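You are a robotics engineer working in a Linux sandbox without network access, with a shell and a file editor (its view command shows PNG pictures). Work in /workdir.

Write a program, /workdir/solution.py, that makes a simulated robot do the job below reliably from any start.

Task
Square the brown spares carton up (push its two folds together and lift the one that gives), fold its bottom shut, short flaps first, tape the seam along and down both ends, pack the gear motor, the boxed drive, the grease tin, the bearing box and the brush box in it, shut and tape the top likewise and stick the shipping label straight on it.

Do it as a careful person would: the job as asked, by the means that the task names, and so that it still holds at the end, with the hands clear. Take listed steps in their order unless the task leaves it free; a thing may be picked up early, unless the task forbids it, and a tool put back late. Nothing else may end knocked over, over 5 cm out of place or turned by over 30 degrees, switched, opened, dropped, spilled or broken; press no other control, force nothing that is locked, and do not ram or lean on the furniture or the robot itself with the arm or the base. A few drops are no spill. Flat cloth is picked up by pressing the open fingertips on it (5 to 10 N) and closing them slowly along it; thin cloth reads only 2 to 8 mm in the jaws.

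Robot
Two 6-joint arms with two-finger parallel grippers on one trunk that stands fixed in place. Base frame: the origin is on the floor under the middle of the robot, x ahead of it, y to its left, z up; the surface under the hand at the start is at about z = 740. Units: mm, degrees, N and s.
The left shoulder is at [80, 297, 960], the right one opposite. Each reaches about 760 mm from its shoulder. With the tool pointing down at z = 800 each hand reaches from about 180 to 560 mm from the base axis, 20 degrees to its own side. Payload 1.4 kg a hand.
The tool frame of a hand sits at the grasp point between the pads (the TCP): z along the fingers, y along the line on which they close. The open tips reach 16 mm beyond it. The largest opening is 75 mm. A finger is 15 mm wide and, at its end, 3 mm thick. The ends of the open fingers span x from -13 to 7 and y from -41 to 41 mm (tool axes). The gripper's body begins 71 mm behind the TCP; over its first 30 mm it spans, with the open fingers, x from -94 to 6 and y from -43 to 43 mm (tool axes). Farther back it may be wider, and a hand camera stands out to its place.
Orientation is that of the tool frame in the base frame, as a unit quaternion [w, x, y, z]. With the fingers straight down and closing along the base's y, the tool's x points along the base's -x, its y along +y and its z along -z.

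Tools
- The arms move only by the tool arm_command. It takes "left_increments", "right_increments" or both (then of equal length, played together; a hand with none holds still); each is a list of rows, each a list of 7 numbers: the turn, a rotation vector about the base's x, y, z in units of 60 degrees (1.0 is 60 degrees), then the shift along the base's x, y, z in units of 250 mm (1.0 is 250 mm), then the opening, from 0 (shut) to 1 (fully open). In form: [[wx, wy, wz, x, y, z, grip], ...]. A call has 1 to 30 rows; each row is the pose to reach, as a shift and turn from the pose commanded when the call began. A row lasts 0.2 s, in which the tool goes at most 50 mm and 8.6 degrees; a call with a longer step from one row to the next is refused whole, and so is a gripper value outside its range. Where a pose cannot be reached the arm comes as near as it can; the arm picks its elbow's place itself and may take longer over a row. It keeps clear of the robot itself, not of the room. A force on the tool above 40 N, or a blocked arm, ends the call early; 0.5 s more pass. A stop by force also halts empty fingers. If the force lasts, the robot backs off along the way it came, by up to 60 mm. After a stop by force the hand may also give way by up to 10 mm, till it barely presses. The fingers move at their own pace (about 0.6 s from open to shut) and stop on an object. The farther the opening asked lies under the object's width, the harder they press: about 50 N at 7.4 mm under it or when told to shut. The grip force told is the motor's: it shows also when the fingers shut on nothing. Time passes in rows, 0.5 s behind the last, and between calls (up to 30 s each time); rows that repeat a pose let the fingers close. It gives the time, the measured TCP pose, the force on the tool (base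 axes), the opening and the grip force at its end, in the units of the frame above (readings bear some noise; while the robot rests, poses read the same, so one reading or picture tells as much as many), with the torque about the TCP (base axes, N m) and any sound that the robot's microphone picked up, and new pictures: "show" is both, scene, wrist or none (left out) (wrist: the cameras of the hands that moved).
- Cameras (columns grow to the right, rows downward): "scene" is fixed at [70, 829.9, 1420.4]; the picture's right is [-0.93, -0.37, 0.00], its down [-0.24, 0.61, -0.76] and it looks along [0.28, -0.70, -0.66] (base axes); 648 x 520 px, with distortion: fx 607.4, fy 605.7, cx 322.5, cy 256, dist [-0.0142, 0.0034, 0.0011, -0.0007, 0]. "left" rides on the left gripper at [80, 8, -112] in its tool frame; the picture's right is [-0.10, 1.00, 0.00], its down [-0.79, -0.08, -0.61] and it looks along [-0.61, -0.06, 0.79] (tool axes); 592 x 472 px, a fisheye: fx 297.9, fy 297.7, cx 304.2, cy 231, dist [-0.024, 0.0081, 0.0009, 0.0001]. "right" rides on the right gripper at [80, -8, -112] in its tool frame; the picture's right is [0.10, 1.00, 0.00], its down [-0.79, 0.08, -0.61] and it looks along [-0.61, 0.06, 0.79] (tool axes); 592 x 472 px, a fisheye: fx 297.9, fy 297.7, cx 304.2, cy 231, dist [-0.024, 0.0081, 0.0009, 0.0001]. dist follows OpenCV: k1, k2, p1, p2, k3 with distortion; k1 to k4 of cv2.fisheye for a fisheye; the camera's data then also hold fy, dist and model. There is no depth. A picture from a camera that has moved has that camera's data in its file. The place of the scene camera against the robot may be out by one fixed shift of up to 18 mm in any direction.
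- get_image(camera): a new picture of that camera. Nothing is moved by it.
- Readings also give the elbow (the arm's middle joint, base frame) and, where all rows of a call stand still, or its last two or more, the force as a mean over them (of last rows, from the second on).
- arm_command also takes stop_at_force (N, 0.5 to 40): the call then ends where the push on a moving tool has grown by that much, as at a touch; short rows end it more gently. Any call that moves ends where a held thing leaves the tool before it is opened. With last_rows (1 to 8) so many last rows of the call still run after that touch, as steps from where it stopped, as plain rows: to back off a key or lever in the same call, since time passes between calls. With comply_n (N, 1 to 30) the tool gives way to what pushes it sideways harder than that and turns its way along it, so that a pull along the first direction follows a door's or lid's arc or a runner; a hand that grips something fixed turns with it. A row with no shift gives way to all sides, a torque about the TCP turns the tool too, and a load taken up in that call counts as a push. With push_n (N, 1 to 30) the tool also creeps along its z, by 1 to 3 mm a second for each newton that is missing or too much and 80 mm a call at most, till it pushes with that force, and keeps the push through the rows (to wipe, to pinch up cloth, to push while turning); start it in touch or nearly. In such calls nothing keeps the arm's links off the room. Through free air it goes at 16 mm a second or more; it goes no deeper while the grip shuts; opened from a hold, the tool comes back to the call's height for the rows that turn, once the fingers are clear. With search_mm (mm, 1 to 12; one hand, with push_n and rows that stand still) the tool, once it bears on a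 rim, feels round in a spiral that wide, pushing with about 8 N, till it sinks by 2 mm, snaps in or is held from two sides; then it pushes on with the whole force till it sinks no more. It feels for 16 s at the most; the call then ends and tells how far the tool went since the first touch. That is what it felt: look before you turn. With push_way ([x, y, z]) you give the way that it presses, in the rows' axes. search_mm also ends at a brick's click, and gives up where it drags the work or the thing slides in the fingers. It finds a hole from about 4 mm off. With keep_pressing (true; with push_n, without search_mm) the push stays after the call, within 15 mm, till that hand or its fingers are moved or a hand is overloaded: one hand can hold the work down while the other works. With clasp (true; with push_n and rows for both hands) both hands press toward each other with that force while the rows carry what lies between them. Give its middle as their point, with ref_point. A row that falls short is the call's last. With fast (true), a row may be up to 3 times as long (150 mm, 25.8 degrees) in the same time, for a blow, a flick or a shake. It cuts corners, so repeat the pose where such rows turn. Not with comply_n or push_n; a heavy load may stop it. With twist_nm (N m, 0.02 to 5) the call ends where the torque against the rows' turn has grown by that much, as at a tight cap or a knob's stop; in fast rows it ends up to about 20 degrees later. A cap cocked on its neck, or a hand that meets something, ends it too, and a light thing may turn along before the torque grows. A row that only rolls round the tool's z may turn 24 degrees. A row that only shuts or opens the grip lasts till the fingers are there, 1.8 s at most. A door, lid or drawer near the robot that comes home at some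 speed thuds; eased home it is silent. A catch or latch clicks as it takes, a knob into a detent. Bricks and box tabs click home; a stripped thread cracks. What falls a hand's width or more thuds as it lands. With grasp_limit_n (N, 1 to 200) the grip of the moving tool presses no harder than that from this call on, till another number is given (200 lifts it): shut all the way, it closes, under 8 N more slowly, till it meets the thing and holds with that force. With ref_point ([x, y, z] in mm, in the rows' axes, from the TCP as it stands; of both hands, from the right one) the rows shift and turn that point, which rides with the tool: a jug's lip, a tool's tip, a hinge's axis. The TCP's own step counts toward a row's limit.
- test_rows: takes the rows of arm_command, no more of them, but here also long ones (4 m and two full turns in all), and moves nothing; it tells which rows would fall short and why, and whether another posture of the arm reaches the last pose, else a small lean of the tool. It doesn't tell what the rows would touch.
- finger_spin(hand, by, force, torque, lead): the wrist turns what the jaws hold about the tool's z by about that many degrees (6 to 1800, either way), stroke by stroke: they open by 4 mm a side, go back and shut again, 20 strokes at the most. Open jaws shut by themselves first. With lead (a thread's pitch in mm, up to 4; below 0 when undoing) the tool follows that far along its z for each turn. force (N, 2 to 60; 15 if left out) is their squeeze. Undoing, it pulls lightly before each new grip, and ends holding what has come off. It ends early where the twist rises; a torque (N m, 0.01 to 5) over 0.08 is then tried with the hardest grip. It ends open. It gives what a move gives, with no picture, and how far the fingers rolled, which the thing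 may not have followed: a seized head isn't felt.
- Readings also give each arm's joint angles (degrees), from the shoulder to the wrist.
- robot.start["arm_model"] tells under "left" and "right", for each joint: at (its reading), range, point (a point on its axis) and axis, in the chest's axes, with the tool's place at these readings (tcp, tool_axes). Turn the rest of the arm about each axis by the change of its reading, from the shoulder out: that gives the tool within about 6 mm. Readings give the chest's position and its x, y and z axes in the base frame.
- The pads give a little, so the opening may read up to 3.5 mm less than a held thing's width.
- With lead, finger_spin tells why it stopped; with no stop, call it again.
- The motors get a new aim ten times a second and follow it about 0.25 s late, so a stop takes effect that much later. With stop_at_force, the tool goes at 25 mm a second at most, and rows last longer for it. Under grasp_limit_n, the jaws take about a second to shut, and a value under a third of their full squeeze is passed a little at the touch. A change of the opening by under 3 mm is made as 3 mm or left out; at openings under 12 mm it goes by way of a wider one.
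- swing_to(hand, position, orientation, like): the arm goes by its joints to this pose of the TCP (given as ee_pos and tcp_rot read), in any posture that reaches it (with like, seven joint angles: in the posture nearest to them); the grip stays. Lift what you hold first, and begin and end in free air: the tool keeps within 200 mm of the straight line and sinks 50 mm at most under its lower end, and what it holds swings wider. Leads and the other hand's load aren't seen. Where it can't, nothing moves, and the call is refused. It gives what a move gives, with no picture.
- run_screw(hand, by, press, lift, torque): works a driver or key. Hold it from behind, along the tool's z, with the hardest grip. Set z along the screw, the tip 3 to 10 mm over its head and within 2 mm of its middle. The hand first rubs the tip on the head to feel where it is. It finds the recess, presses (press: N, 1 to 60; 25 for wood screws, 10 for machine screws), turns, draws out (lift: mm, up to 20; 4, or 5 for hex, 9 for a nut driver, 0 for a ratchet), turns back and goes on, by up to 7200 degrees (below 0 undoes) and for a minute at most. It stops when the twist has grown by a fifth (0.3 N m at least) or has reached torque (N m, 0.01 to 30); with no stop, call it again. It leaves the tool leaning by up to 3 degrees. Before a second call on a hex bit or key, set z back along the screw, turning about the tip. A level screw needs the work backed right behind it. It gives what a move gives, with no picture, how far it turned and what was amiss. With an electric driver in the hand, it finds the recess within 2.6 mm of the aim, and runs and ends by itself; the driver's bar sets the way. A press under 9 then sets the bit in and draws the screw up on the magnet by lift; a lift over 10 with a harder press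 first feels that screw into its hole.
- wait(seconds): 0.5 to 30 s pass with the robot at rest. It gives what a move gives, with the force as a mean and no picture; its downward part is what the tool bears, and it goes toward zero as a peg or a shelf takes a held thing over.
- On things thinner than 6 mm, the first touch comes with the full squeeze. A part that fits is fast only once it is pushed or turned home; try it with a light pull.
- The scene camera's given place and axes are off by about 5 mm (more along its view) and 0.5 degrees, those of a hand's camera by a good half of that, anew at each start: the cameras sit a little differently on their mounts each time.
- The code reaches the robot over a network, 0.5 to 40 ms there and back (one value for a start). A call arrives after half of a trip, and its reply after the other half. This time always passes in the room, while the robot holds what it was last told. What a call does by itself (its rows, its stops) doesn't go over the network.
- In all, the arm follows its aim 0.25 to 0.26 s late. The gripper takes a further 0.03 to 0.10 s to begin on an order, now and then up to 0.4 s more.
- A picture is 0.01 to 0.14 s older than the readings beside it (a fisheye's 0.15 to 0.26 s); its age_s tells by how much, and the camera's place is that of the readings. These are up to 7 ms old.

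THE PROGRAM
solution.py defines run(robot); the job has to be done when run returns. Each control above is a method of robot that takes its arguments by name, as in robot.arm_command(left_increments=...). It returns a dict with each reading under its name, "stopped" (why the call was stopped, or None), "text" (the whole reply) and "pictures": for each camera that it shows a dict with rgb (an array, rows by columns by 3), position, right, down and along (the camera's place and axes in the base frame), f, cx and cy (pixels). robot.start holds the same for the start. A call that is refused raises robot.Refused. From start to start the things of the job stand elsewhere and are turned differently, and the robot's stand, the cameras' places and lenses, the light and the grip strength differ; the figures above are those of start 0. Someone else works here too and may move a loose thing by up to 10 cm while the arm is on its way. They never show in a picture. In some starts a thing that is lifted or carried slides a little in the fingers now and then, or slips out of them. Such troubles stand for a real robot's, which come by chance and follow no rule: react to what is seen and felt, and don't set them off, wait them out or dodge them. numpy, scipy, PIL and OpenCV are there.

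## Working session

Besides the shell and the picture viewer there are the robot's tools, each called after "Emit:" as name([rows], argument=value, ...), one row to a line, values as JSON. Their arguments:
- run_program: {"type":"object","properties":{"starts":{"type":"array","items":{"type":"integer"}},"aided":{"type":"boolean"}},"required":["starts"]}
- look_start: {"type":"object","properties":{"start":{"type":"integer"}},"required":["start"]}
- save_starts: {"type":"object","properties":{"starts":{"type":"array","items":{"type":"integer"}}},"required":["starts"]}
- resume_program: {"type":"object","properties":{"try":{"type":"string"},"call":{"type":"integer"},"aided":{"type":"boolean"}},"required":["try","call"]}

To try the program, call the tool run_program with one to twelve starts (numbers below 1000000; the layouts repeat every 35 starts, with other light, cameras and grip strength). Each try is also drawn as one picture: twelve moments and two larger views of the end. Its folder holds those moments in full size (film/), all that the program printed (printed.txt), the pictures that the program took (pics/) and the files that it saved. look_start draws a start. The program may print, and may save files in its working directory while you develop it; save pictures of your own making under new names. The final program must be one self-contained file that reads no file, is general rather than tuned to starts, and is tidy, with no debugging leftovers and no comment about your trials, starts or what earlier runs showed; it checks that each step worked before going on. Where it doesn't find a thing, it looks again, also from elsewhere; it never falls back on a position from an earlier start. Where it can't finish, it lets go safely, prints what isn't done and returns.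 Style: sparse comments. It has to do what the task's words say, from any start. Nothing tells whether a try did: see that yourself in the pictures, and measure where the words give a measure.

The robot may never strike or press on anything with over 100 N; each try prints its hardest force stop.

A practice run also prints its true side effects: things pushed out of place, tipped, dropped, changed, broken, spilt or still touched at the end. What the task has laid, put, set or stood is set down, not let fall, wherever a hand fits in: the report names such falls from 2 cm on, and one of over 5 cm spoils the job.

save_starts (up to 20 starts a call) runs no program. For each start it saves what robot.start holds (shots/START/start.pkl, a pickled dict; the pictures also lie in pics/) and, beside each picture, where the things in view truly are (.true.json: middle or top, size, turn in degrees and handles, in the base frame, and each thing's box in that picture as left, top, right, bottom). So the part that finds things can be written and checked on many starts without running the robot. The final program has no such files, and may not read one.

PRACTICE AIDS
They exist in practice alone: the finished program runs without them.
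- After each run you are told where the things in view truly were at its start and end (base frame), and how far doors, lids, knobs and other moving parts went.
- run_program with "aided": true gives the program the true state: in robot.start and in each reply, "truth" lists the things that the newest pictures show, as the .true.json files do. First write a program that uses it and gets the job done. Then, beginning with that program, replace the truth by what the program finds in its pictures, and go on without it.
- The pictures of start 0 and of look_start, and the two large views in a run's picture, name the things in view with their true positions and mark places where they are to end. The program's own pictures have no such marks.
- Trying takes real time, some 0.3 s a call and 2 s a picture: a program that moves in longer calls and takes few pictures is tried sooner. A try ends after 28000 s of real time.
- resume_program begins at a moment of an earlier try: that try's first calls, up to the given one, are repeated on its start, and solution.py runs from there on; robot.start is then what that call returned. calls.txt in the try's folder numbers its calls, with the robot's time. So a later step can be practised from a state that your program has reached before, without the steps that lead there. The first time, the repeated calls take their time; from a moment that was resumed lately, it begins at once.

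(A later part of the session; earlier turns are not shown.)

```bash
cd /workdir; cat runs/107_start16/log.txt | cut -c1-420; ls runs/107_start16/pics; cat dev/sh.py; cat src/dev.py
```

```text
[22] fold the long top flaps t=716
  fork [15.1 14.4  0.4] 12.8
  ~ track c[405.  -5. 792.] az-31 tip180 lean-0 w[88.7] bb=90 bt=9 fb=90 ft=26 lt=86 rt=81 l[12. 17. -3.] r[-16. -14. -13.]
     F [1.9, 6.1, 1.3] [-5.4, -8.4, 1.7]
  ~ track c[418.   2. 792.] az-37 tip180 lean0 w[88.7] bt=10 ft=28 lt=86 rt=82 l[50. 50.  4.] r[-30. -31. -21.]
     F [5.4, 15.8, 4.8] [-11.6, -20.2, 9.3]
   >> 730 stopped in row 4 (right hand): the force on the tool passed its limit at 45 N (the readings are from after the stop); the commanded pose is now the measured one
  ~ track c[420.   3. 792.] az-38 tip180 lean-0 w[88.7] ft=27 lb=89 lt=86 rt=82 l[0. 0. 0.] r[0. 0. 0.]
     F [0.3, 1.0, 0.9] [-1.5, -2.3, 0.8]
AGAIN t=730 fold the long top flaps stopped in row 4 (right hand): the force on the tool passed its limit at 45 N (the readings are from after the ['fold_long:1312', 'fold_pair:1254', 'track:2020']
FAILED fold the long top flaps out of patience ['attempt:1822', 'note:1943']
offsets [ 0.2 -0.6  0.2 -0.3  2.  -1.7 -0.9  0.8 -1.8] [ 0.6  0.2 -0.2 -1.5  1.1 -1.2 -1.7  3.9 -0.8]
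wall {'arm_command': 15, 'get_image': 9} cpu 2
448_right.json
448_right.png
453_scene.json
453_scene.png
454_left.json
454_left.png
455_right.json
455_right.png
457_scene.json
457_scene.png
458_left.json
458_left.png
459_right.json
459_right.png
461_scene.json
461_scene.png
462_left.json
462_left.png
463_right.json
463_right.png
#!/usr/bin/env python3
# sh.py COLS SCALE RUN[:i:j] ... : hand pictures from the logs
import sys,glob,pickle,cv2,numpy as np
ims=[]
for a in sys.argv[3:]:
    r,*ij=a.split(':')
    for d in sorted(glob.glob('/workdir/runs/%s*'%r if '_' not in r else '/workdir/runs/'+r)):
        L=list(enumerate(pickle.load(open(d+'/log.pkl','rb'))['shots']))
        if len(ij)==1: L=[l for l in L if l[1]['tag']==ij[0]]
        elif ij: L=L[slice(*[int(x) if x else None for x in ij])]
        for k,s in L:
            im=cv2.resize(cv2.imdecode(s['rgb'],1)[::-1,::-1,::-1],None,fx=float(sys.argv[2]),fy=float(sys.argv[2]),interpolation=cv2.INTER_AREA if float(sys.argv[2])<1 else cv2.INTER_CUBIC)
            cv2.putText(im,'%s %d %s %s'%(d.split('/')[-1].replace('start',''),k,s['hand'][0],s['tag']),(4,14),0,.45,(0,255,255),1); ims.append(im)
c=int(sys.argv[1])
while len(ims)%c: ims.append(ims[0]*0)
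cv2.imwrite('/tmp/m.png',np.vstack([np.hstack(ims[i:i+c]) for i in range(0,len(ims),c)]))


import pickle, base64, json, sys, time
import builtins
OUT = []
def print(*a, end='\n', loud=False):
    OUT.append(' '.join(map(str, a)) + end)
    if loud: builtins.print(*a)
np.set_printoptions(precision=1, suppress=True, linewidth=200)
PARTS = {'left wall': ((-116.7,0,0), None), 'right wall': ((116.7,0,0), None), 'back wall': ((0,0,81.7), None), 'carton': ((0,0,-81.7), None)}
for e_, s_ in (('bottom', -1), ('top', 1)):
    PARTS.update({'left %s flap' % e_: ((-116.7,46.7*s_,0), (0,0,-s_)), 'right %s flap' % e_: ((116.7,46.7*s_,0), (0,0,s_)),
                  'front %s flap' % e_: ((0,50.5*s_,-81.7), (s_,0,0)), 'back %s flap' % e_: ((0,50.5*s_,81.7), (-s_,0,0))})
def merged(shots):
    return {t['name'].replace('brown spares ', '').replace('carton ', '').replace('red ', ''): t for s in shots for t in s['truth'] or []}
def cpose(t):
    M, W = [], []
    for k, v in t.items():
        if k in PARTS:
            p, a = PARTS[k]
            if a is None: M.append(p); W.append(v['centre'])
            else:
                for s in (-50, 50): M.append(vec(*p) + s * vec(*a)); W.append(vec(*v['pivot']) + s * vec(*v['axis']))
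    M, W = np.array(M, float), np.array(W, float)
    if len(M) < 3: return None
    R = Rotation.align_vectors(W - W.mean(0), M - M.mean(0))[0].as_matrix()
    return W.mean(0) - R @ M.mean(0), R
def true_thing(name, t):
    az = t['yaw'] + (0 if name == 'tape gun' else 90)
    return Thing(name, t['centre'], wrap(az, 180) if name != 'tape gun' else az)
def true_flat(t):
    k = next(k for k in ('left wall', 'back wall', 'right wall') if k in t); az = azimuth(-vec(*t[k]['axis']))
    if 'carton' in t: az = t['carton']['yaw'] + 90
    return Thing('flat carton', vec(*t[k]['centre']) - {'l': 116, 'b': -79.5, 'r': -115.5}[k[0]] * heading(az + 90), az)
def true_carton(t, old):
    c, A = cpose(t); end = 'top' if A[2, 1] > 0 else 'bottom'
    az = old.az + wrap(azimuth(A[:, 0]) - old.az, 180)
    new = Carton(c, az, old.hinge, old.flaps)
    for name, way in (('left', -A[:, 0]), ('right', A[:, 0]), ('front', -A[:, 2]), ('back', A[:, 2])):
        if '%s %s flap' % (name, end) in t: new.flaps[new.facing(way)] = t['%s %s flap' % (name, end)]['now']
    return new
def describe(t):
    r = cpose(t)
    if r is None: return 'unseen'
    c, A = r; w = [v['now'] for k, v in t.items() if k.endswith('t wall')][:1]
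    fl = ' '.join('%s=%d' % (''.join(x[0] for x in k.split()[:2]), v['now']) for k, v in sorted(t.items()) if 'flap' in k and abs(v['now']) > 2)
    return 'c%s az%.0f tip%.0f lean%.0f w%s %s' % (np.round(c), wrap(azimuth(A[:, 2]) + 45, 180) + 45, np.degrees(np.arccos(np.clip(-A[2, 1], -1, 1))), np.degrees(np.arcsin(A[2, 2])), w, fl)


class DevArms(Arms):
    def picture(self, hand):
        s = Arms.picture(self, hand); s['truth'] = self.read.get('truth'); s['time'] = self.read['time_s']; s['tag'] = LOG['tag']
        LOG['shots'].append(dict(s, calibration=dict(vars(s['calibration'])), rgb=cv2.imencode('.png', s['rgb'])[1], belief=pickle.dumps(plain(LOG['job']))))
        return s
    def ask(self, control, **args):
        t0 = time.time(); r = Arms.ask(self, control, **args); LOG['wall'][control] = LOG['wall'].get(control, 0) + time.time() - t0
        for ln in r.get('text', '').split('\n'):
            if (ln.split(':')[0] not in r or ' hand ' in ln.split(':')[0] or 'sound' in ln or ln.startswith('stopped')) and 'joints allow' not in ln and ln.strip() and ln != 'taken':
                print('   >> %.0f' % r['time_s'], ln[:220])
        return r


def plain(job):
    def pack(v):
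        if isinstance(v, Thing): return ('#', type(v).__name__, dict(vars(v)))
        if isinstance(v, list): return [pack(x) for x in v]
        return {k: pack(x) for k, x in v.items()} if isinstance(v, dict) else v
    return pack({k: v for k, v in vars(job).items() if k not in ('arms', 'load')})
def unpack(v):
    if isinstance(v, tuple) and len(v) == 3 and isinstance(v[0], str) and v[0] == '#':
        o = object.__new__(globals()[v[1]]); o.__dict__.update(v[2]); return o
    if isinstance(v, list): return [unpack(x) for x in v]
    return {k: unpack(x) for k, x in v.items()} if isinstance(v, dict) else v
LOG = dict(shots=[], marks=[], tag='', wall={}, step='')


class Dev(Job):
    def __init__(self, robot):
        Job.__init__(self, robot); self.arms = DevArms(robot); LOG['job'] = self
    def note(self, *a):
        if a and isinstance(a[0], str) and a[0] == 'AGAIN':
            import traceback; e = a[1]; print('AGAIN t=%.0f' % self.arms.read['time_s'], LOG['step'], str(e)[:110], [f.name + ':%d' % f.lineno for f in traceback.extract_tb(e.__traceback__)][1:4], loud=True)
            LOG['again'] = LOG.get('again', 0) + 1
            if LOG['again'] > PATIENCE: raise Failed('out of patience')
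            return
        print(' ', *[np.round(x, 1) if isinstance(x, float) else x for x in a])
    def watch(self, tag='', cam='scene'):
        if not WATCH: return
        t = merged([dict(truth=self.arms.ask('get_image', camera=cam).get('truth')) if cam == 'scene' else self.arms.picture(cam)])
        if cam == 'right' and 'handles' in t.get('tape gun', {}):
            g = t['tape gun']; p, R = self.arms.pose('right'); G = R @ self.gun_grip.T
            print('  ~', tag, 'gun in hand: centre', (vec(*g['centre']) - p) @ G + HANDLE - 29 * Z, 'handle', (vec(*g['handles'][0]) - p) @ G + HANDLE - vec(-93.4, -17, 29), self.arms.opening('right'), self.arms.read['right_finger_force']); return t
        print('  ~', tag, describe(t), *[('%s%s' % (h[0], np.round(self.arms.pose(h)[0] - self.arms.aim(h)[0]))) for h in HANDS])
        return t
    def views(self, *hands):
        LOG['tag'] = sys._getframe(1).f_code.co_name + '/' + sys._getframe(2).f_code.co_name
        if SETTLE and LOG['tag'].startswith(('look', 'confirm')):
            a = self.arms.ask('get_image', camera=hands[0])['pictures'][hands[0]]; self.arms.ask('wait', seconds=.5); v = Job.views(self, *hands); b = v[0].shot
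            g = [np.float32(cv2.cvtColor(s['rgb'], cv2.COLOR_RGB2GRAY))[:330] for s in (a, b)]; print('  settle', np.round(cv2.phaseCorrelate(*g)[0], 1), end=';'); return v
        return Job.views(self, *hands)
    def survey(self):
        Job.survey(self); t = merged(LOG['shots'])
        if t: print('  corner', self.corner[:2], *[compare(v, t) for v in self.things.values()])
    def update_carton(self, views):
        g = self.carton; fit = Job.update_carton(self, views); t = merged([v.shot for v in views]); c = self.carton
        print('  seen' if fit else '  UNSEEN', 'moved', np.round(c.centre - g.centre)[:2], round(c.az - g.az), compare(c, t), 'sh%.0f' % getattr(c, 'shear', 0), np.round(getattr(c, 'flaps', [])), '|', describe(t))
        if 'label' in LOG['step'] and 'shipping label' in t and cpose(t):
            T = true_carton(t, c); print('    label', (vec(*t['shipping label']['centre']) - T.centre) @ rot(Z, T.az), t['shipping label']['yaw'] + 90 - T.az, t['shipping label']['foot_top_z'])
        if 'pack' in LOG['step'] and self.packed and self.packed[-1].name in t and cpose(t):
            k = self.packed[-1]; T = true_carton(t, c)
            print('    ', k.name, np.round((vec(*t[k.name]['centre']) - T.centre) @ rot(Z, T.az - 90)), t[k.name]['yaw'], 'plan', np.round((k.centre - g.centre) @ rot(Z, g.az - 90))[:2], {a: v for a, v in t[k.name].items() if 'tilt' in a or 'lean' in a})
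        return fit
    def spot(self, name, views, *a):
        g = self.things[name]; ok = Job.spot(self, name, views, *a); c = self.things[name]
        print('  spot' if ok else '  UNSPOTTED', 'moved', np.round(c.centre - g.centre)[:2], round(c.az - g.az), compare(c, merged([v.shot for v in views])))
        return ok
    def roller_miss(self, roller):
        seen = Job.roller_miss(self, roller); t = merged(LOG['shots'][-1:]); g = t.get('tape gun', {}); G = self.arms.pose('right')[1] @ self.gun_grip.T; err = None
        if 'handles' in g:
            d = unit(vec(*g['handles'][0]) - vec(*g['centre'])); e = unit(G @ vec(-93.4, -17, 0))
            T = rot(np.cross(e, d), np.degrees(np.arccos(e @ d))) @ G; c = self.carton; A = rot(Z, c.az); now = cpose(t)
            err = (vec(*g['centre']) + T @ vec(141, -50, 0) - c.lid(*roller) + ((c.centre - now[0]) * (1, 1, 0) if now else 0)) @ A
        print('  aim', seen, 'true', err); return seen


def compare(c, t):
    try:
        if c.name == 'label feeder': l = t['shipping label']; T = true_thing(c.name, dict(l, centre=vec(*l['centre']) + 26 * heading(l['yaw'] + 90)))
        elif c.name == 'flat carton': T = true_flat(t)
        elif c.name == 'carton': T = true_carton(t, c)
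        elif c.name == 'tube': p, A = cpose(t); T = Thing('tube', p, azimuth(A[:, 1]))
        elif c.name == 'lying carton': p, A = cpose(t); T = Thing('tube', p + 38.5 * A[:, 1], azimuth(-A[:, 1]))
        else: T = true_thing(c.name, t[c.name])
    except Exception: return c.name[:4] + '?'
    return '%s(%d,%d,%d)' % (c.name[:4], *np.round(c.centre - T.centre)[:2], round(wrap(c.az - T.az, min(180, LOOKS.get(c.name, (0, 0, 180))[2]))))


def NOTE(*a):
    if a[0] != 'find' or a[2] < .5 or a[3] < .3: print('   ', *['%.2f' % x if isinstance(x, (float, np.floating)) else x for x in a], end=';')


def run(robot):
    job = Dev(robot); first = 0
    if RESUME:
        first, state, job.arms.sent, *cal = pickle.loads(base64.b64decode(RESUME)); job.__dict__.update(unpack(state)); job.arms.calibration.__dict__.update(*cal)
    try:
        for k, (name, *step) in enumerate(job.steps()):
            if first <= k < LAST:
                LOG["tag"] = LOG["step"] = name; print('[%d] %s t=%.0f' % (k, name, job.arms.read['time_s'])); job.attempt(*step)
                LOG['marks'].append((k + 1, job.arms.read['time_s'], pickle.dumps((k + 1, plain(job), job.arms.sent, dict(vars(job.arms.calibration))))))
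    except Failed as e:
        import traceback; print('FAILED', LOG['step'], str(e)[:110], [f.name + ':%d' % f.lineno for f in traceback.extract_tb(e.__traceback__)][1:4], loud=True)
    finally:
        print('offsets', *job.arms.calibration.offsets)
        print('wall', {k: round(v) for k, v in LOG['wall'].items()}, 'cpu %.0f' % time.process_time())
        open('log.txt', 'w').write(''.join(OUT))
        pickle.dump({k: v for k, v in LOG.items() if k != 'job'}, open('log.pkl', 'wb'))
```

```bash
cd /workdir; python3 dev/sh.py 2 1 107_start16:0:4; ls runs/107_start16 runs/107_start16/film
```

```text
runs/107_start16:
calls.txt
film
film.png
log.pkl
log.txt
pics
printed.txt
solution.py

runs/107_start16/film:
00_0s.png
01_46s.png
02_71s.png
03_112s.png
04_147s.png
05_205s.png
06_258s.png
07_366s.png
08_458s.png
09_633s.png
10_727s.png
11_730s.png
```

View /tmp/m.png

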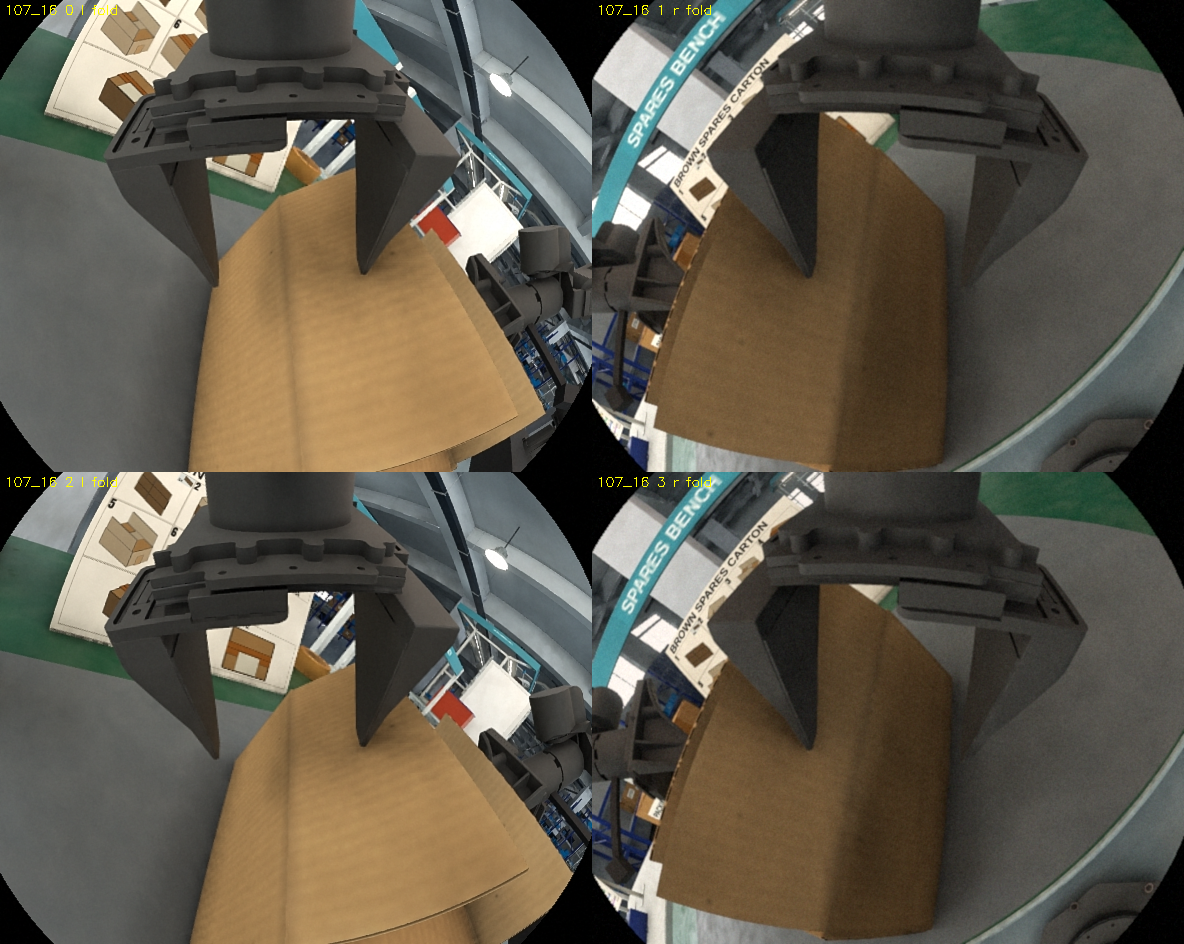

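View /workdir/runs/107_start16/pics/457_scene.png

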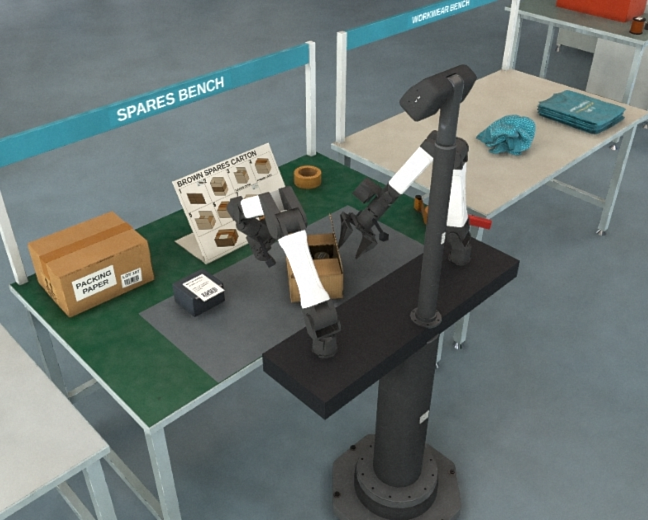

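```bash
cd /workdir; for s in 16 19 21 14 20; do echo == $s; sed -n '/^\[18\]/,/^\[23\]/p' runs/106_start$s/log.txt | grep -v '^  fork\|^  turn\|^  bend' | cut -c1-210 | head -24; done
```

```text
== 16
[18] fold the short top flaps t=635
  ~ over c[385.  -2. 792.] az90 tip180 lean-0 w[88.7] fb=90 lb=89 lt=129 rb=89 rt=128 l[  5. -16.   5.] r[ 9. 17.  9.]
    fit carton 0.98;  seen moved [-1. -1.] 0 cart(3,1,0) sh1 [77.  0. 77. -1.] | c[385.  -2. 792.] az90 tip180 lean0 w[88.7] lb=89 lt=76 rb=89 rt=75
[19] turn the carton t=665
    fit carton 0.98;  seen moved [-0. -6.] -2 cart(7,4,0) sh1 [77. -1. 78. -1.] | c[398. -10. 792.] az-30 tip180 lean-0 w[88.7] bb=90 fb=90 lb=89 lt=76 rt=75
[20] make the gun ready t=685
[21] start a long top flap t=685
  start [30.8 13.3] 9.5
  ~ wedged c[398. -10. 792.] az-30 tip180 lean0 w[88.7] bb=90 fb=90 lb=89 lt=98 rb=89 rt=98 l[-0. -1.  1.] r[2. 1. 9.]
  ~ started c[398. -10. 792.] az-30 tip180 lean0 w[88.7] bb=90 fb=90 ft=26 lt=98 rb=89 rt=98 l[-0.  1.  2.] r[2. 1. 9.]
  ~ bent c[399. -11. 792.] az-30 tip180 lean-0 w[88.7] bb=90 bt=-7 fb=90 ft=55 lb=89 lt=88 rb=89 rt=86 l[-1.  1.  4.] r[1. 1. 1.]
    fit carton 0.98;  seen moved [ 1. -4.] 0 cart(6,2,0) sh1 [83. 26. 86. -3.] | c[400. -13. 792.] az-30 tip180 lean0 w[88.7] bb=90 fb=90 ft=25 lt=86 rb=89 rt=81
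[22] fold the long top flaps t=716
   >> 730 stopped in row 3 (right hand): the force on the tool passed its limit at 43 N (the readings are from after the stop); the commanded pose is now the measured one
AGAIN t=730 fold the long top flaps stopped in row 3 (right hand): the force on the tool passed its limit at 43 N (the readings are from after the ['fold_long:1312', 'fold_pair:1254', 'track:368']
    fit carton 0.97;  seen moved [20. 18.] -10 cart(6,1,0) sh2 [82. 25. 87.  0.] | c[420.   7. 792.] az-39 tip180 lean0 w[88.7] bb=90 fb=90 ft=25 lt=86 rb=89 rt=81
   >> 750 stopped in row 6 (right hand): the force on the tool passed its limit at 41 N (the readings are from after the stop); the commanded pose is now the measured one
AGAIN t=750 fold the long top flaps stopped in row 6 (right hand): the force on the tool passed its limit at 41 N (the readings are from after the ['fold_long:1312', 'fold_pair:1254', 'track:368']
    fit carton 0.97;  seen moved [28. 26.] -18 cart(2,1,-1) sh2 [82. 24. 87.  2.] | c[452.  33. 792.] az123 tip180 lean0 w[88.3] bb=90 fb=90 ft=25 lt=87 rb=89 rt=80
  ~ over c[452.  33. 792.] az123 tip180 lean0 w[88.3] bb=90 fb=90 ft=25 lt=95 rb=89 rt=93 l[-16.  -3.  -1.] r[11.  2.  6.]
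    fit carton 0.95;  seen moved [ 4. -0.] 0 cart(5,1,-1) sh2 [81. 25. 87.  1.] | c[452.  33. 792.] az123 tip180 lean0 w[88.3] bb=90 fb=90 ft=24 lt=87 rb=89 rt=80
  ~ over c[454.  32. 792.] az123 tip180 lean0 w[88.3] bb=90 fb=90 ft=24 lt=96 rb=89 rt=92 l[-17.  -2.  -2.] r[13.  4.  7.]
    fit carton 0.95;  seen moved [ 2. -1.] 0 cart(6,1,-1) sh2 [81. 24. 87.  1.] | c[454.  32. 792.] az123 tip180 lean0 w[88.3] bb=90 fb=90 ft=24 lt=87 rb=89 rt=80
  ~ over c[456.  30. 792.] az122 tip180 lean0 w[88.3] bb=90 fb=90 ft=24 lt=96 rb=89 rt=93 l[-13.  -6.  -0.] r[11.  2.  4.]
== 19
[18] fold the short top flaps t=623
  ~ over c[381.  14. 792.] az92 tip180 lean0 w[88.0] bb=90 lb=89 lt=130 rb=89 rt=127 l[  0. -15.   6.] r[ 6. 17.  7.]
    fit carton 0.96;  seen moved [-1.  0.] 0 cart(3,-9,-2) sh2 [ 78.  -0. 100.  -2.] | c[381.  14. 792.] az92 tip180 lean-0 w[88.0] lb=89 lt=77 rb=89 rt=75
[19] turn the carton t=652
    fit carton 0.98;  seen moved [-3. -9.] -2 cart(7,-8,-2) sh2 [77. -2. 78. -1.] | c[394.   7. 792.] az-27 tip180 lean-0 w[88.0] fb=90 lb=89 lt=77 rt=75
[20] make the gun ready t=671
[21] start a long top flap t=671
  start [30.8 13.3] 9.5
  ~ wedged c[394.   7. 792.] az-27 tip180 lean0 w[88.0] bb=90 fb=90 lb=89 lt=91 rb=89 rt=98 l[-1.  2.  1.] r[5. 1. 9.]
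  ~ started c[394.   6. 792.] az-27 tip180 lean0 w[88.0] bb=90 fb=90 ft=26 lt=91 rb=89 rt=98 l[0. 3. 3.] r[4. 1. 9.]
  ~ bent c[396.   5. 792.] az-27 tip180 lean-0 w[88.0] bb=90 bt=-7 fb=90 ft=55 lb=89 lt=88 rb=89 rt=86 l[1. 1. 6.] r[0. 2. 0.]
    fit carton 0.97;  seen moved [ 4. -2.] 1 cart(9,-7,-2) sh2 [81. 26. 87. -4.] | c[396.   4. 792.] az-27 tip180 lean0 w[88.0] bb=90 fb=90 ft=25 lt=87 rb=89 rt=79
[22] fold the long top flaps t=703
   >> 714 stopped in row 5 (right hand): the force on the tool passed its limit at 42 N (the readings are from after the stop); the commanded pose is now the measured one
AGAIN t=714 fold the long top flaps stopped in row 5 (right hand): the force on the tool passed its limit at 42 N (the readings are from after the ['fold_long:1312', 'fold_pair:1254', 'track:368']
    fit carton 0.96;  seen moved [  1. -23.] -21 cart(5,-9,-2) sh2 [81. 25. 88.  0.] | c[400. -17. 792.] az132 tip180 lean0 w[88.1] fb=90 ft=24 lt=87 rb=89 rt=80
  ~ over c[403. -19. 792.] az132 tip180 lean0 w[88.1] fb=90 ft=24 lt=94 rb=89 rt=92 l[ -8. -10.   6.] r[8. 7. 4.]
    fit carton 0.96;  seen moved [ 4. -1.] 0 cart(6,-8,-2) sh2 [81. 25. 88.  0.] | c[403. -19. 792.] az132 tip180 lean0 w[88.1] bb=90 fb=90 ft=24 lt=87 rb=89 rt=79
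  ~ over c[406. -21. 792.] az133 tip180 lean0 w[88.1] bb=90 fb=90 ft=24 lt=95 rb=89 rt=91 l[ -9. -10.   6.] r[6. 8. 3.]
    fit carton 0.96;  seen moved [ 2. -1.] 0 cart(6,-8,-2) sh2 [81. 24. 88.  0.] | c[406. -21. 792.] az133 tip180 lean0 w[88.1] bb=90 fb=90 ft=24 lt=87 rb=89 rt=79
  ~ over c[408. -22. 792.] az133 tip180 lean0 w[88.1] bb=90 fb=90 ft=24 lt=94 rb=89 rt=90 l[-8. -9.  7.] r[9. 7. 5.]
    fit carton 0.96;  seen moved [ 2. -2.] 0 cart(6,-9,-2) sh2 [81. 24. 88.  0.] | c[408. -22. 792.] az133 tip180 lean0 w[88.1] bb=90 fb=90 ft=24 lt=87 rb=89 rt=79
  ~ over c[412. -24. 792.] az133 tip180 lean0 w[88.1] bb=90 fb=90 ft=24 lt=96 rb=89 rt=92 l[ -6. -11.   7.] r[8. 7. 3.]
    fit carton 0.96;  seen moved [ 4. -1.] 0 cart(6,-8,-2) sh2 [81. 24. 88. -0.] | c[412. -24. 792.] az133 tip180 lean0 w[88.1] bb=90 fb=90 ft=24 lt=87 rb=89 rt=79
== 21
[18] fold the short top flaps t=585
  ~ over c[379.   2. 792.] az91 tip180 lean0 w[89.2] bb=90 lb=89 lt=127 rb=89 rt=124 l[  3. -16.   7.] r[ 5. 17.  6.]
    fit carton 0.96;  seen moved [-2.  0.] 0 cart(4,-2,-1) sh1 [77.  1. 94. -1.] | c[379.   2. 792.] az91 tip180 lean-0 w[89.2] lb=89 lt=75 rb=89 rt=73
[19] turn the carton t=614
    fit carton 0.98;  seen moved [-3. -5.] -2 cart(9,2,-1) sh1 [75. -0. 77. -2.] | c[393.  -7. 792.] az-29 tip180 lean-0 w[89.2] bb=90 fb=90 lb=89 lt=75 rt=73
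[20] make the gun ready t=634
[21] start a long top flap t=634
  start [30.8 13.3] 9.5
  ~ wedged c[393.  -6. 792.] az-29 tip180 lean0 w[89.2] bb=90 fb=90 lb=89 lt=97 rb=89 rt=97 l[ 0. -1.  1.] r[2. 2. 8.]
  ~ started c[393.  -6. 792.] az-29 tip180 lean-0 w[89.2] bb=90 fb=90 ft=25 lb=89 lt=97 rb=89 rt=97 l[ 0. -1.  4.] r[2. 2. 8.]
  ~ bent c[393.  -7. 792.] az-29 tip180 lean-0 w[89.1] bb=90 bt=-8 fb=90 ft=54 lb=89 lt=88 rb=89 rt=86 l[-0. -3.  6.] r[ 1.  2. -0.]
    fit carton 0.96;  seen moved [ 2. -2.] 0 cart(11,1,-1) sh1 [97. 25. 84. -4.] | c[394.  -8. 792.] az-29 tip180 lean0 w[89.1] bb=90 fb=90 ft=24 lt=85 rb=89 rt=81
[22] fold the long top flaps t=665
   >> 678 stopped in row 4 (right hand): the force on the tool passed its limit at 40 N (the readings are from after the stop); the commanded pose is now the measured one
AGAIN t=678 fold the long top flaps stopped in row 4 (right hand): the force on the tool passed its limit at 40 N (the readings are from after the ['fold_long:1312', 'fold_pair:1254', 'track:368']
    fit carton 0.97;  seen moved [20. 15.] -8 cart(10,-1,-1) sh1 [82. 25. 85.  3.] | c[414.   9. 792.] az-37 tip180 lean0 w[88.8] bb=90 bt=4 fb=90 ft=24 lt=86 rb=89 rt=81
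  ~ over c[441.  32. 792.] az126 tip180 lean0 w[87.9] bb=90 bt=13 fb=90 ft=83 lt=89 rb=89 rt=89 l[140.   1.  33.] r[-74.   3. -11.]
    fit carton 0.97;  seen moved [13. 20.] 0 cart(10,-2,-2) sh2 [86. 48. 88.  4.] | c[427.  29. 792.] az-37 tip180 lean0 w[87.9] bb=90 bt=5 fb=90 ft=46 lt=88 rb=89 rt=85
  ~ over c[419.  33. 792.] az-39 tip180 lean0 w[88.3] bb=90 bt=87 fb=90 ft=90 lt=89 rb=89 rt=89 l[87.  2. 27.] r[12. 14. 24.]
    fit carton 0.97;  seen moved [-9.  5.] -2 cart(10,-1,-2) sh2 [89. 52. 89. 48.] | c[419.  33. 792.] az-39 tip180 lean0 w[88.3] bb=90 bt=47 fb=90 ft=51 lt=88 rb=89 rt=88
[23] tape the top t=730
== 14
[18] fold the short top flaps t=614
  ~ over c[403.  -1. 792.] az90 tip180 lean0 w[89.5] bb=90 lb=89 lt=128 rb=89 rt=125 l[  3. -15.   5.] r[ 3. 17.  5.]
    fit carton 0.96;  seen moved [-1.  1.] 0 cart(2,0,0) sh0 [76. -0. 95. -1.] | c[403.  -1. 792.] az90 tip180 lean0 w[89.5] lb=89 lt=76 rb=89 rt=74
[19] turn the carton t=643
    fit carton 0.97;  seen moved [ 2. -4.] -2 cart(4,3,0) sh1 [75. -1. 76. -1.] | c[403.  -7. 792.] az-30 tip180 lean-0 w[89.5] bb=90 fb=90 lb=89 lt=75 rt=74
[20] make the gun ready t=663
[21] start a long top flap t=663
  start [30.8 13.3] 9.5
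  ~ wedged c[403.  -6. 792.] az-30 tip180 lean0 w[89.5] bb=90 fb=90 lb=89 lt=97 rb=89 rt=97 l[-0. -1.  2.] r[ 2.  3. 10.]
  ~ started c[403.  -6. 792.] az-30 tip180 lean-0 w[89.5] bb=90 fb=90 ft=27 lb=89 lt=97 rb=89 rt=97 l[-1. -0.  3.] r[ 2.  3. 10.]
  ~ bent c[403.  -6. 792.] az-30 tip180 lean-0 w[89.5] bb=90 bt=-7 fb=90 ft=55 lb=89 lt=87 rb=89 rt=87 l[-2.  0.  3.] r[2. 2. 2.]
    fit carton 0.95;  seen moved [ 1. -2.] 0 cart(5,0,0) sh1 [98. 25. 84. -3.] | c[403.  -6. 792.] az-30 tip180 lean-0 w[89.5] bb=90 fb=90 ft=25 lt=84 rb=89 rt=83
[22] fold the long top flaps t=692
  ~ over c[406.  -7. 792.] az-36 tip180 lean-0 w[89.5] bb=90 bt=90 fb=90 ft=90 lt=90 rb=89 rt=90 l[ 79. -17.  36.] r[ 2. 20. 20.]
    fit carton 0.96;  seen moved [ 3. -0.] -6 cart(5,1,0) sh1 [89. 50. 88. 50.] | c[406.  -7. 792.] az-36 tip180 lean-0 w[89.5] bb=90 bt=48 fb=90 ft=49 lt=87 rb=89 rt=87
[23] tape the top t=718
== 20
[18] fold the short top flaps t=581
  ~ over c[394.  -9. 792.] az90 tip180 lean0 w[90.5] bb=90 lb=89 lt=126 rb=89 rt=128 l[  9. -17.   7.] r[ 6. 17.  6.]
    fit carton 0.96;  seen moved [-0. -1.] 0 cart(-8,5,1) sh-0 [76.  1. 88. -1.] | c[394. -10. 792.] az90 tip180 lean-0 w[90.5] lb=89 lt=75 rb=89 rt=76
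[19] turn the carton t=608
    fit carton 0.97;  seen moved [-3. -9.] -2 cart(-3,9,1) sh-1 [78. -1. 76. -1.] | c[405. -18. 792.] az-31 tip180 lean0 w[90.5] bb=90 lb=89 lt=75 rb=89 rt=76
[20] make the gun ready t=628
[21] start a long top flap t=628
  start [30.8 13.3] 9.5
  ~ wedged c[405. -18. 792.] az-31 tip180 lean-0 w[90.5] bb=90 fb=90 lb=89 lt=98 rb=89 rt=98 l[1. 0. 2.] r[4. 2. 9.]
  ~ started c[405. -18. 792.] az-31 tip180 lean-0 w[90.5] bb=90 fb=90 ft=26 lt=98 rb=89 rt=98 l[-0. -0.  4.] r[3. 2. 9.]
  ~ bent c[407. -20. 792.] az-32 tip180 lean-0 w[90.5] bb=90 bt=-8 fb=90 ft=55 lb=89 lt=87 rb=89 rt=87 l[-0. -1.  6.] r[-0.  1.  1.]
    fit carton 0.96;  seen moved [ 3. -3.] -1 cart(-3,8,1) sh-0 [86. 25. 82. -4.] | c[407. -20. 792.] az-31 tip180 lean-0 w[90.5] bb=90 fb=90 ft=24 lt=82 rb=89 rt=85
[22] fold the long top flaps t=659
  ~ over c[409. -20. 792.] az-40 tip180 lean-0 w[90.5] bb=90 bt=90 fb=90 ft=90 lt=90 rb=89 rt=90 l[ 63. -10.  27.] r[ 1. 15. 16.]
    fit carton 0.97;  seen moved [ 1. -1.] -8 cart(-3,7,1) sh-0 [88. 50. 87. 50.] | c[409. -20. 792.] az-40 tip180 lean-0 w[90.5] bb=90 bt=49 fb=90 ft=49 lt=87 rb=89 rt=87
[23] tape the top t=686
```

```bash
cd /workdir/src; cat arms.py | sed -n 55,227p; grep -n "def hand_balls" -A14 core.py; grep -n "def aimed" -A6 core.py;  grep -n "def pushing\|def pressing\|def tipped" -A9 *.py | cut -d- -f3-
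```

```text
class Arms:
    """Moves the arms through waypoints (place, axes, grip) and keeps their readings."""

    def __init__(self, robot):
        self.robot, self.read, self.calibration = robot, dict(robot.start), Calibration()
        self.sent = {h: (*self.reading(h), min(1, self.opening(h) / 75)) for h in HANDS}

    def reading(self, hand):
        R = Rotation.from_quat(np.roll(self.read[hand + '_tcp_rot'], -1)).as_matrix()
        return np.array(self.read[hand + '_ee_pos'], float), R

    def pose(self, hand):
        return self.calibration.true(hand, *self.reading(hand))

    def aim(self, hand):
        p, R, grip = self.sent[hand]
        return *self.calibration.true(hand, p, R), grip

    def tip(self, hand):
        p, R = self.pose(hand)
        return p + TIP * R[:, 2]

    def off(self, hand):
        return norm(self.pose(hand)[0] - self.aim(hand)[0])

    def opening(self, hand):
        return self.read[hand + '_opening']

    def ask(self, control, **args):
        try:
            reply = getattr(self.robot, control)(**args)
        except self.robot.Refused as refusal:
            raise Failed(str(refusal)) from refusal
        self.read.update(reply)
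        return reply

    def picture(self, hand):
        shot = self.ask('get_image', camera=hand)['pictures'][hand]
        return dict(self.calibration.placed(shot, hand, self.reading(hand)), hand=hand, poses={h: (*self.pose(h), self.opening(h)) for h in HANDS})

    def rows(self, ways, speed, turn):
        rows = {h: [self.sent[h]] for h in ways}
        for i in range(max(map(len, ways.values()))):
            legs = {h: (rows[h][-1], self.calibration.command(h, *way[min(i, len(way) - 1)])) for h, way in ways.items()}
            need = max(max(norm(b[0] - a[0]) / speed, norm(turn_between(a[1], b[1])) / turn) for a, b in legs.values())
            n = max(1, int(np.ceil(need * 5 - 1e-6)))
            for h, (a, b) in legs.items():
                rows[h] += [(a[0] + (b[0] - a[0]) * k / n, between(a[1], b[1], k / n), b[2]) for k in range(1, n + 1)]
        return {h: r[1:] for h, r in rows.items()}

    def move(self, ways, speed=120, turn=35, hold=0, **options):
        """Plays a list of waypoints for each named hand."""
        rows = {h: r + r[-1:] * hold for h, r in self.rows(ways, speed, turn).items()}
        for i in range(0, len(next(iter(rows.values()))), 30):
            args = {h + '_increments': [[*map(float, turn_between(self.sent[h][1], R) / 60), *map(float, (p - self.sent[h][0]) / 250), float(grip)]
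                                        for p, R, grip in r[i:i + 30]] for h, r in rows.items()}
            reply = self.ask('arm_command', **args, **options)
            short = next((key for key in reply if 'hand out of reach' in key), None)
            for h, r in rows.items():
                self.sent[h] = r[i:i + 30][-1]
                if reply['stopped'] or short:
                    self.sent[h] = (*self.reading(h), self.sent[h][2])
                if short:  # makes the pose that the robot holds a known one again
                    self.ask('swing_to', hand=h, position=self.read[h + '_ee_pos'], orientation=self.read[h + '_tcp_rot'], like=self.read[h + '_joint angles'])
            lost = re.search(r'row (\d+) \((\w+) hand\): the held thing left', reply['stopped'] or '')
            if lost and self.sent[lost[2]][2] > 0:  # open jaws hold nothing that could be lost
                rest = {h: [(*self.calibration.true(h, p, R), grip) for p, R, grip in r[i + int(lost[1]) - 1:]] for h, r in rows.items()}
                return self.move(rest, speed, turn, **options)
            if reply['stopped'] or short:
                raise Failed(reply['stopped'] or short)

    def both(self, pairs, **how):
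        return self.move(dict(zip(HANDS, zip(*pairs))), **how)

    def lag(self, hand, most):
        """By how much the joints trail their command, as far as a force of `most` explains it."""
        q = joints_for(hand, *self.pose(hand))[0]
        lag = joints_for(hand, *self.aim(hand)[:2])[0] - q
        points, axes = chain(hand, q)[2:]
        give = np.cross(axes, self.tip(hand) - points) / 1000 / STIFFNESS[:, None]
        force = np.linalg.lstsq(give, np.radians(lag), rcond=None)[0]
        return lag * min(1, most / max(norm(force), 1e-6))

    def track(self, goals, within=4, tries=3, most=16, speed=60):
        """Takes hands to waypoints against a load, leading each by what it lags. Tells how far off they stay."""
        for _ in range(tries):
            self.move({h: [(*chain(h, joints_for(h, p, R)[0] + self.lag(h, most))[:2], grip)] for h, (p, R, grip) in goals.items()}, speed=speed)
            off = max(norm(self.tip(h) - p - TIP * R[:, 2]) for h, (p, R, _) in goals.items())
            if off < within:
                break
        return off

    def grip(self, hand, grip, hold=2, **options):
        self.move({hand: [(*self.aim(hand)[:2], grip)]}, hold=hold, **options)
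        return self.opening(hand)

    def shift(self, hand, by, **how):
        p, R, grip = self.aim(hand)
        self.move({hand: [(p + by, R, grip)]}, **how)

    def route(self, hand, goal, balls, boxes):
        """Joint angles along a clear way to the goal."""
        a, b = joints_for(hand, *self.aim(hand)[:2])[0], joints_for(hand, *goal[:2])[0]
        t = np.linspace(0, 1, 25)
        bumps = np.stack([np.interp(t, (0, .2, .8, 1), y) for y in ((0, 1, 0, 0), (0, 0, 1, 0))], 1)

        def joints(x):
            return a + t[:, None] * (b - a) + bumps @ x.reshape(-1, 2, 6)

        ends = gaps(*arm_balls(hand, np.stack([a, b]), balls), boxes).min(-1) - 2
        wanted = np.minimum(35, np.minimum(ends[0] + 120 * t, ends[1] + 120 * (1 - t)))

        def lack(q):
            room, clear = joint_room(q), gaps(*arm_balls(hand, q, balls), boxes).min(-1)
            return np.maximum(np.maximum(wanted - clear, 4 * (min(3, room[0, 0], room[0, -1]) - room)), 0).max(-1)

        def score(x):
            q = joints(x)
            return -lack(q) - .03 * norm(np.diff(q, axis=1) * (3, 3, 3, 1.5, 1.5, .7)).sum(-1)

        x = np.zeros(12)
        if lack(joints(x))[0] > 3:
            span = np.tile((25, 45, 45, 40, 30, 40), 2)
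            x = search(score, -span, span, size=96, rounds=8, first=x)[0]
            if lack(joints(x))[0] > 25:
                raise Failed('no clear way for the %s hand' % hand)
        return joints(x)[0]

    def travel(self, goals, boxes, loads=None, speed=220):
        """Takes hands through free air to their waypoints, together where they stay well apart."""
        ways = {}
        for hand, goal in goals.items():
            other = OTHER[hand]
            p, R, grip = goals[other] if other in ways else self.aim(other)
            balls = hand_balls(75 * max(goal[2], self.aim(hand)[2]))
            balls = np.vstack([balls, loads[hand]]) if loads and hand in loads else balls
            q = self.route(hand, goal, balls, [TOP] + TRUNK + boxes + arm_boxes(other, p, R, 75 * grip))
            ways[hand] = q, balls
        if len(ways) == 2:
            (a, ra), (b, rb) = (arm_balls(h, *ways[h]) for h in HANDS)
            if (norm(a[:, :, None] - b[:, None]) - ra[:, None] - rb).min() > 40:
                return self.follow({h: w[0] for h, w in ways.items()}, goals, speed)
        for hand, (q, _) in ways.items():
            self.follow({hand: q}, goals, speed)

    def follow(self, joints, goals, speed):
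        t = np.linspace(0, 24, 241)
        poses = {h: chain(h, np.stack([np.interp(t, range(25), j) for j in q.T], 1))[:2] for h, q in joints.items()}
        time = np.max([np.maximum(norm(np.diff(p, axis=0)) / speed, norm(turn_between(R[:-1], R[1:])) / 39) for p, R in poses.values()], 0)
        time = np.concatenate([[0], np.cumsum(time)])
        at = np.searchsorted(time, np.linspace(0, time[-1], int(time[-1] * 5) + 2)[1:-1])
        self.move({h: [(p[i], R[i], goals[h][2]) for i in at] + [goals[h]] for h, (p, R) in poses.items()}, speed=245, turn=42)

    def viewpoint(self, hand, target, boxes, az, tilt, far, other=None, grip=0):
        """A waypoint whose camera sees the target from about that direction and distance."""
        p, R, g = other or self.aim(OTHER[hand])
        boxes = [TOP] + TRUNK + boxes + arm_boxes(OTHER[hand], p, R, 75 * g)
        now = joints_for(hand, *self.aim(hand)[:2])[0]

        def poses(x):
            V = aimed(az + x[:, 0], tilt + x[:, 1], x[:, 2])
            R = V @ rot(Y, 19)
            return target - (far + x[:, 3:]) * V[..., 2] - apply(R, CAMERA[hand]), R

        def score(x):
            q, room = joints_for(hand, *poses(x))
            clear = gaps(*arm_balls(hand, q, hand_balls(75 * grip)), boxes).min(-1)
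            cost = .1 * np.abs(x[:, 0]) + .3 * np.abs(x[:, 1]) + .05 * np.abs(x[:, 3]) + .05 * np.abs(q - now).max(-1)
            return 3 * np.minimum(np.minimum(room - 5, clear - 35), 0) - cost

        p, R = poses(search(score, (-60, -20, -180, -100), (60, 20, 180, 100), size=120)[0][None])
        return p[0], R[0], grip
170:def hand_balls(opening, fingers=True):
171-    """The gripper as balls (x, y, z, radius) in the tool's axes."""
172-    one = FINGER + (0, opening / 2, 0, 0)
173-    return np.vstack([one, one * (1, -1, 1, 1), PALM]) if fingers else PALM
174-
175-
176-def arm_balls(hand, q, balls):
177-    """Centres and radii of the given balls, which ride on the tool, and of those of the arm."""
178-    p, R, at, axes = chain(hand, q)
179-    up = -SIDE[hand] * axes[..., 4, :]
180-    shoulder, elbow, wrist, w = (at[..., k, :] for k in (1, 2, 3, 4))
181-    links = [(w + t * up, 31) for t in (15, -15, -45, -70)] + [(wrist + t * axes[..., 3, :], 33) for t in (-15, 15)]
182-    links += [(wrist + t * (elbow - wrist), 37) for t in np.linspace(.15, 1, 6)]
183-    links += [(elbow + t * (shoulder - elbow), 42) for t in (.2, .4, .6)]
184-    centres = np.concatenate([p[..., None, :] + balls[:, :3] @ np.swapaxes(R, -1, -2), np.stack([c for c, _ in links], -2)], -2)
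87:def aimed(az, tilt, roll=0):
88-    """Fingers leaning from straight down toward az; with no roll the camera is underneath."""
89-    return rot(Z, az) @ rot(-Y, tilt) @ frame(-Z, -X) @ rot(Z, roll)
90-
91-
92-def search(score, lo, hi, size=240, rounds=7, first=None):
93-    """Maximises a batched score within bounds."""
arms.py:6:def tipped(point, R, grip=0):
    """The waypoint that puts the fingertips at a point."""
    return point - TIP * R[..., 2], R, grip


arms.py:11:def pushing(hand, point, R, force, grip=0):
    return (*pressing(hand, *tipped(point, R)[:2], (force, point)), grip)


def between(A, B, f):
    w = turn_between(A, B)
    return rot(w, f * norm(w)) @ A


class Calibration:

core.py:153:def pressing(hand, p, R, *loads):
    """The pose to command so that the soft arm rests at (p, R) while it exerts the loads (force, point)."""
    q, room = joints_for(hand, p, R)
    if room < -5:
        return p, R
    points, axes = chain(hand, q)[2:]
    torque = sum(dot(axes, np.cross(at - points, force)) for force, at in loads) / 1000
    return chain(hand, q + np.degrees(torque / STIFFNESS))[:2]
```

```bash
cd /workdir; for s in 14 16 19 20 22; do sed -n '/^\[3\]/,/^\[8\]/p' runs/106_start$s/log.txt | grep '~ over\|seen' | cut -c1-210 | sed 's/.*|//; s/tip.*w\[/w[/'; done
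```

```text
  ~ over c[400.   3. 871.] az90 w[88.8] lb=142 rb=142 l[  1. -14.   1.] r[ 0. 15.  1.]
 c[399.   3. 871.] az90 w[88.8] lb=84 rb=84
 c[401.  -6. 871.] az-21 w[87.6] lb=84 rb=84
 c[405. -11. 871.] az-21 w[89.3] bb=23 lb=84 rb=84
  ~ over c[412. -10. 871.] az-25 w[88.9] bb=90 bt=-3 fb=87 ft=5 lb=90 rb=90 l[51. -4. 41.] r[ 5.  8. 28.]
 c[408.  -8. 871.] az-23 w[89.8] bb=49 fb=48 lb=87 rb=87
  ~ over c[385.   1. 871.] az92 w[88.0] lb=151 rb=142 l[  2. -13.   1.] r[ 1. 13.  2.]
 c[384.   2. 871.] az92 w[87.9] lb=90 rb=85
 c[404.  -2. 871.] az-21 w[87.6] lb=90 rb=85
 c[403. -10. 871.] az-21 w[87.7] bb=24 lb=90 rb=88
  ~ over c[410.  -7. 871.] az-25 w[87.6] bb=90 bt=-4 fb=90 ft=8 lb=90 rb=90 l[56. -9. 42.] r[ 9.  9. 27.]
 c[408.  -4. 871.] az-24 w[88.8] bb=51 fb=49 lb=90 rb=88
  ~ over c[380.  14. 871.] az93 w[89.1] lb=149 rb=143 l[ -0. -12.   1.] r[ 2. 15.  3.]
 c[379.  14. 871.] az93 w[89.1] lb=89 rb=85
 c[395.  13. 871.] az-19 w[88.0] lb=89 rb=85
 c[393.   9. 871.] az-19 w[87.9] bb=25 lb=89 rb=88
  ~ over c[398.  10. 871.] az-20 w[87.6] bb=90 bt=-7 fb=90 ft=5 lb=90 rb=90 l[ 46. -11.  46.] r[ 3.  9. 21.]
 c[398.  14. 871.] az-20 w[88.2] bb=51 fb=49 lb=89 rb=88
  ~ over c[388.  -1. 871.] az89 w[87.7] lb=140 rb=144 l[ -1. -15.   0.] r[ 2. 13.  5.]
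 c[388.  -2. 871.] az89 w[87.7] lb=83 rb=86
 c[408. -11. 871.] az-22 w[87.6] lb=83 rb=86
 c[410. -15. 871.] az-22 w[88.2] bb=22 lb=83 rb=87
  ~ over c[415. -12. 871.] az-24 w[90.6] bb=90 bt=-3 fb=90 ft=7 lb=90 rb=90 l[42. -3. 26.] r[10.  9. 22.]
 c[414. -10. 871.] az-24 w[90.9] bb=50 fb=49 lb=87 rb=87
  ~ over c[448.  79. 871.] az92 w[90.3] lb=146 rb=142 l[ -2. -12.   1.] r[-1. 15.  3.]
 c[447.  80. 871.] az92 w[89.9] lb=87 rb=85
 c[451.  68. 871.] az-19 w[88.9] lb=87 rb=85
 c[457.  63. 871.] az-18 w[91.0] bb=23 lb=87 rb=85
  ~ over c[465.  68. 871.] az-21 w[89.3] bb=90 bt=-3 fb=90 ft=6 lb=90 rb=90 l[65.  4. 49.] r[ 7.  5. 35.]
 c[463.  71. 871.] az-20 w[90.1] bb=50 fb=49 lb=87 rb=87
```

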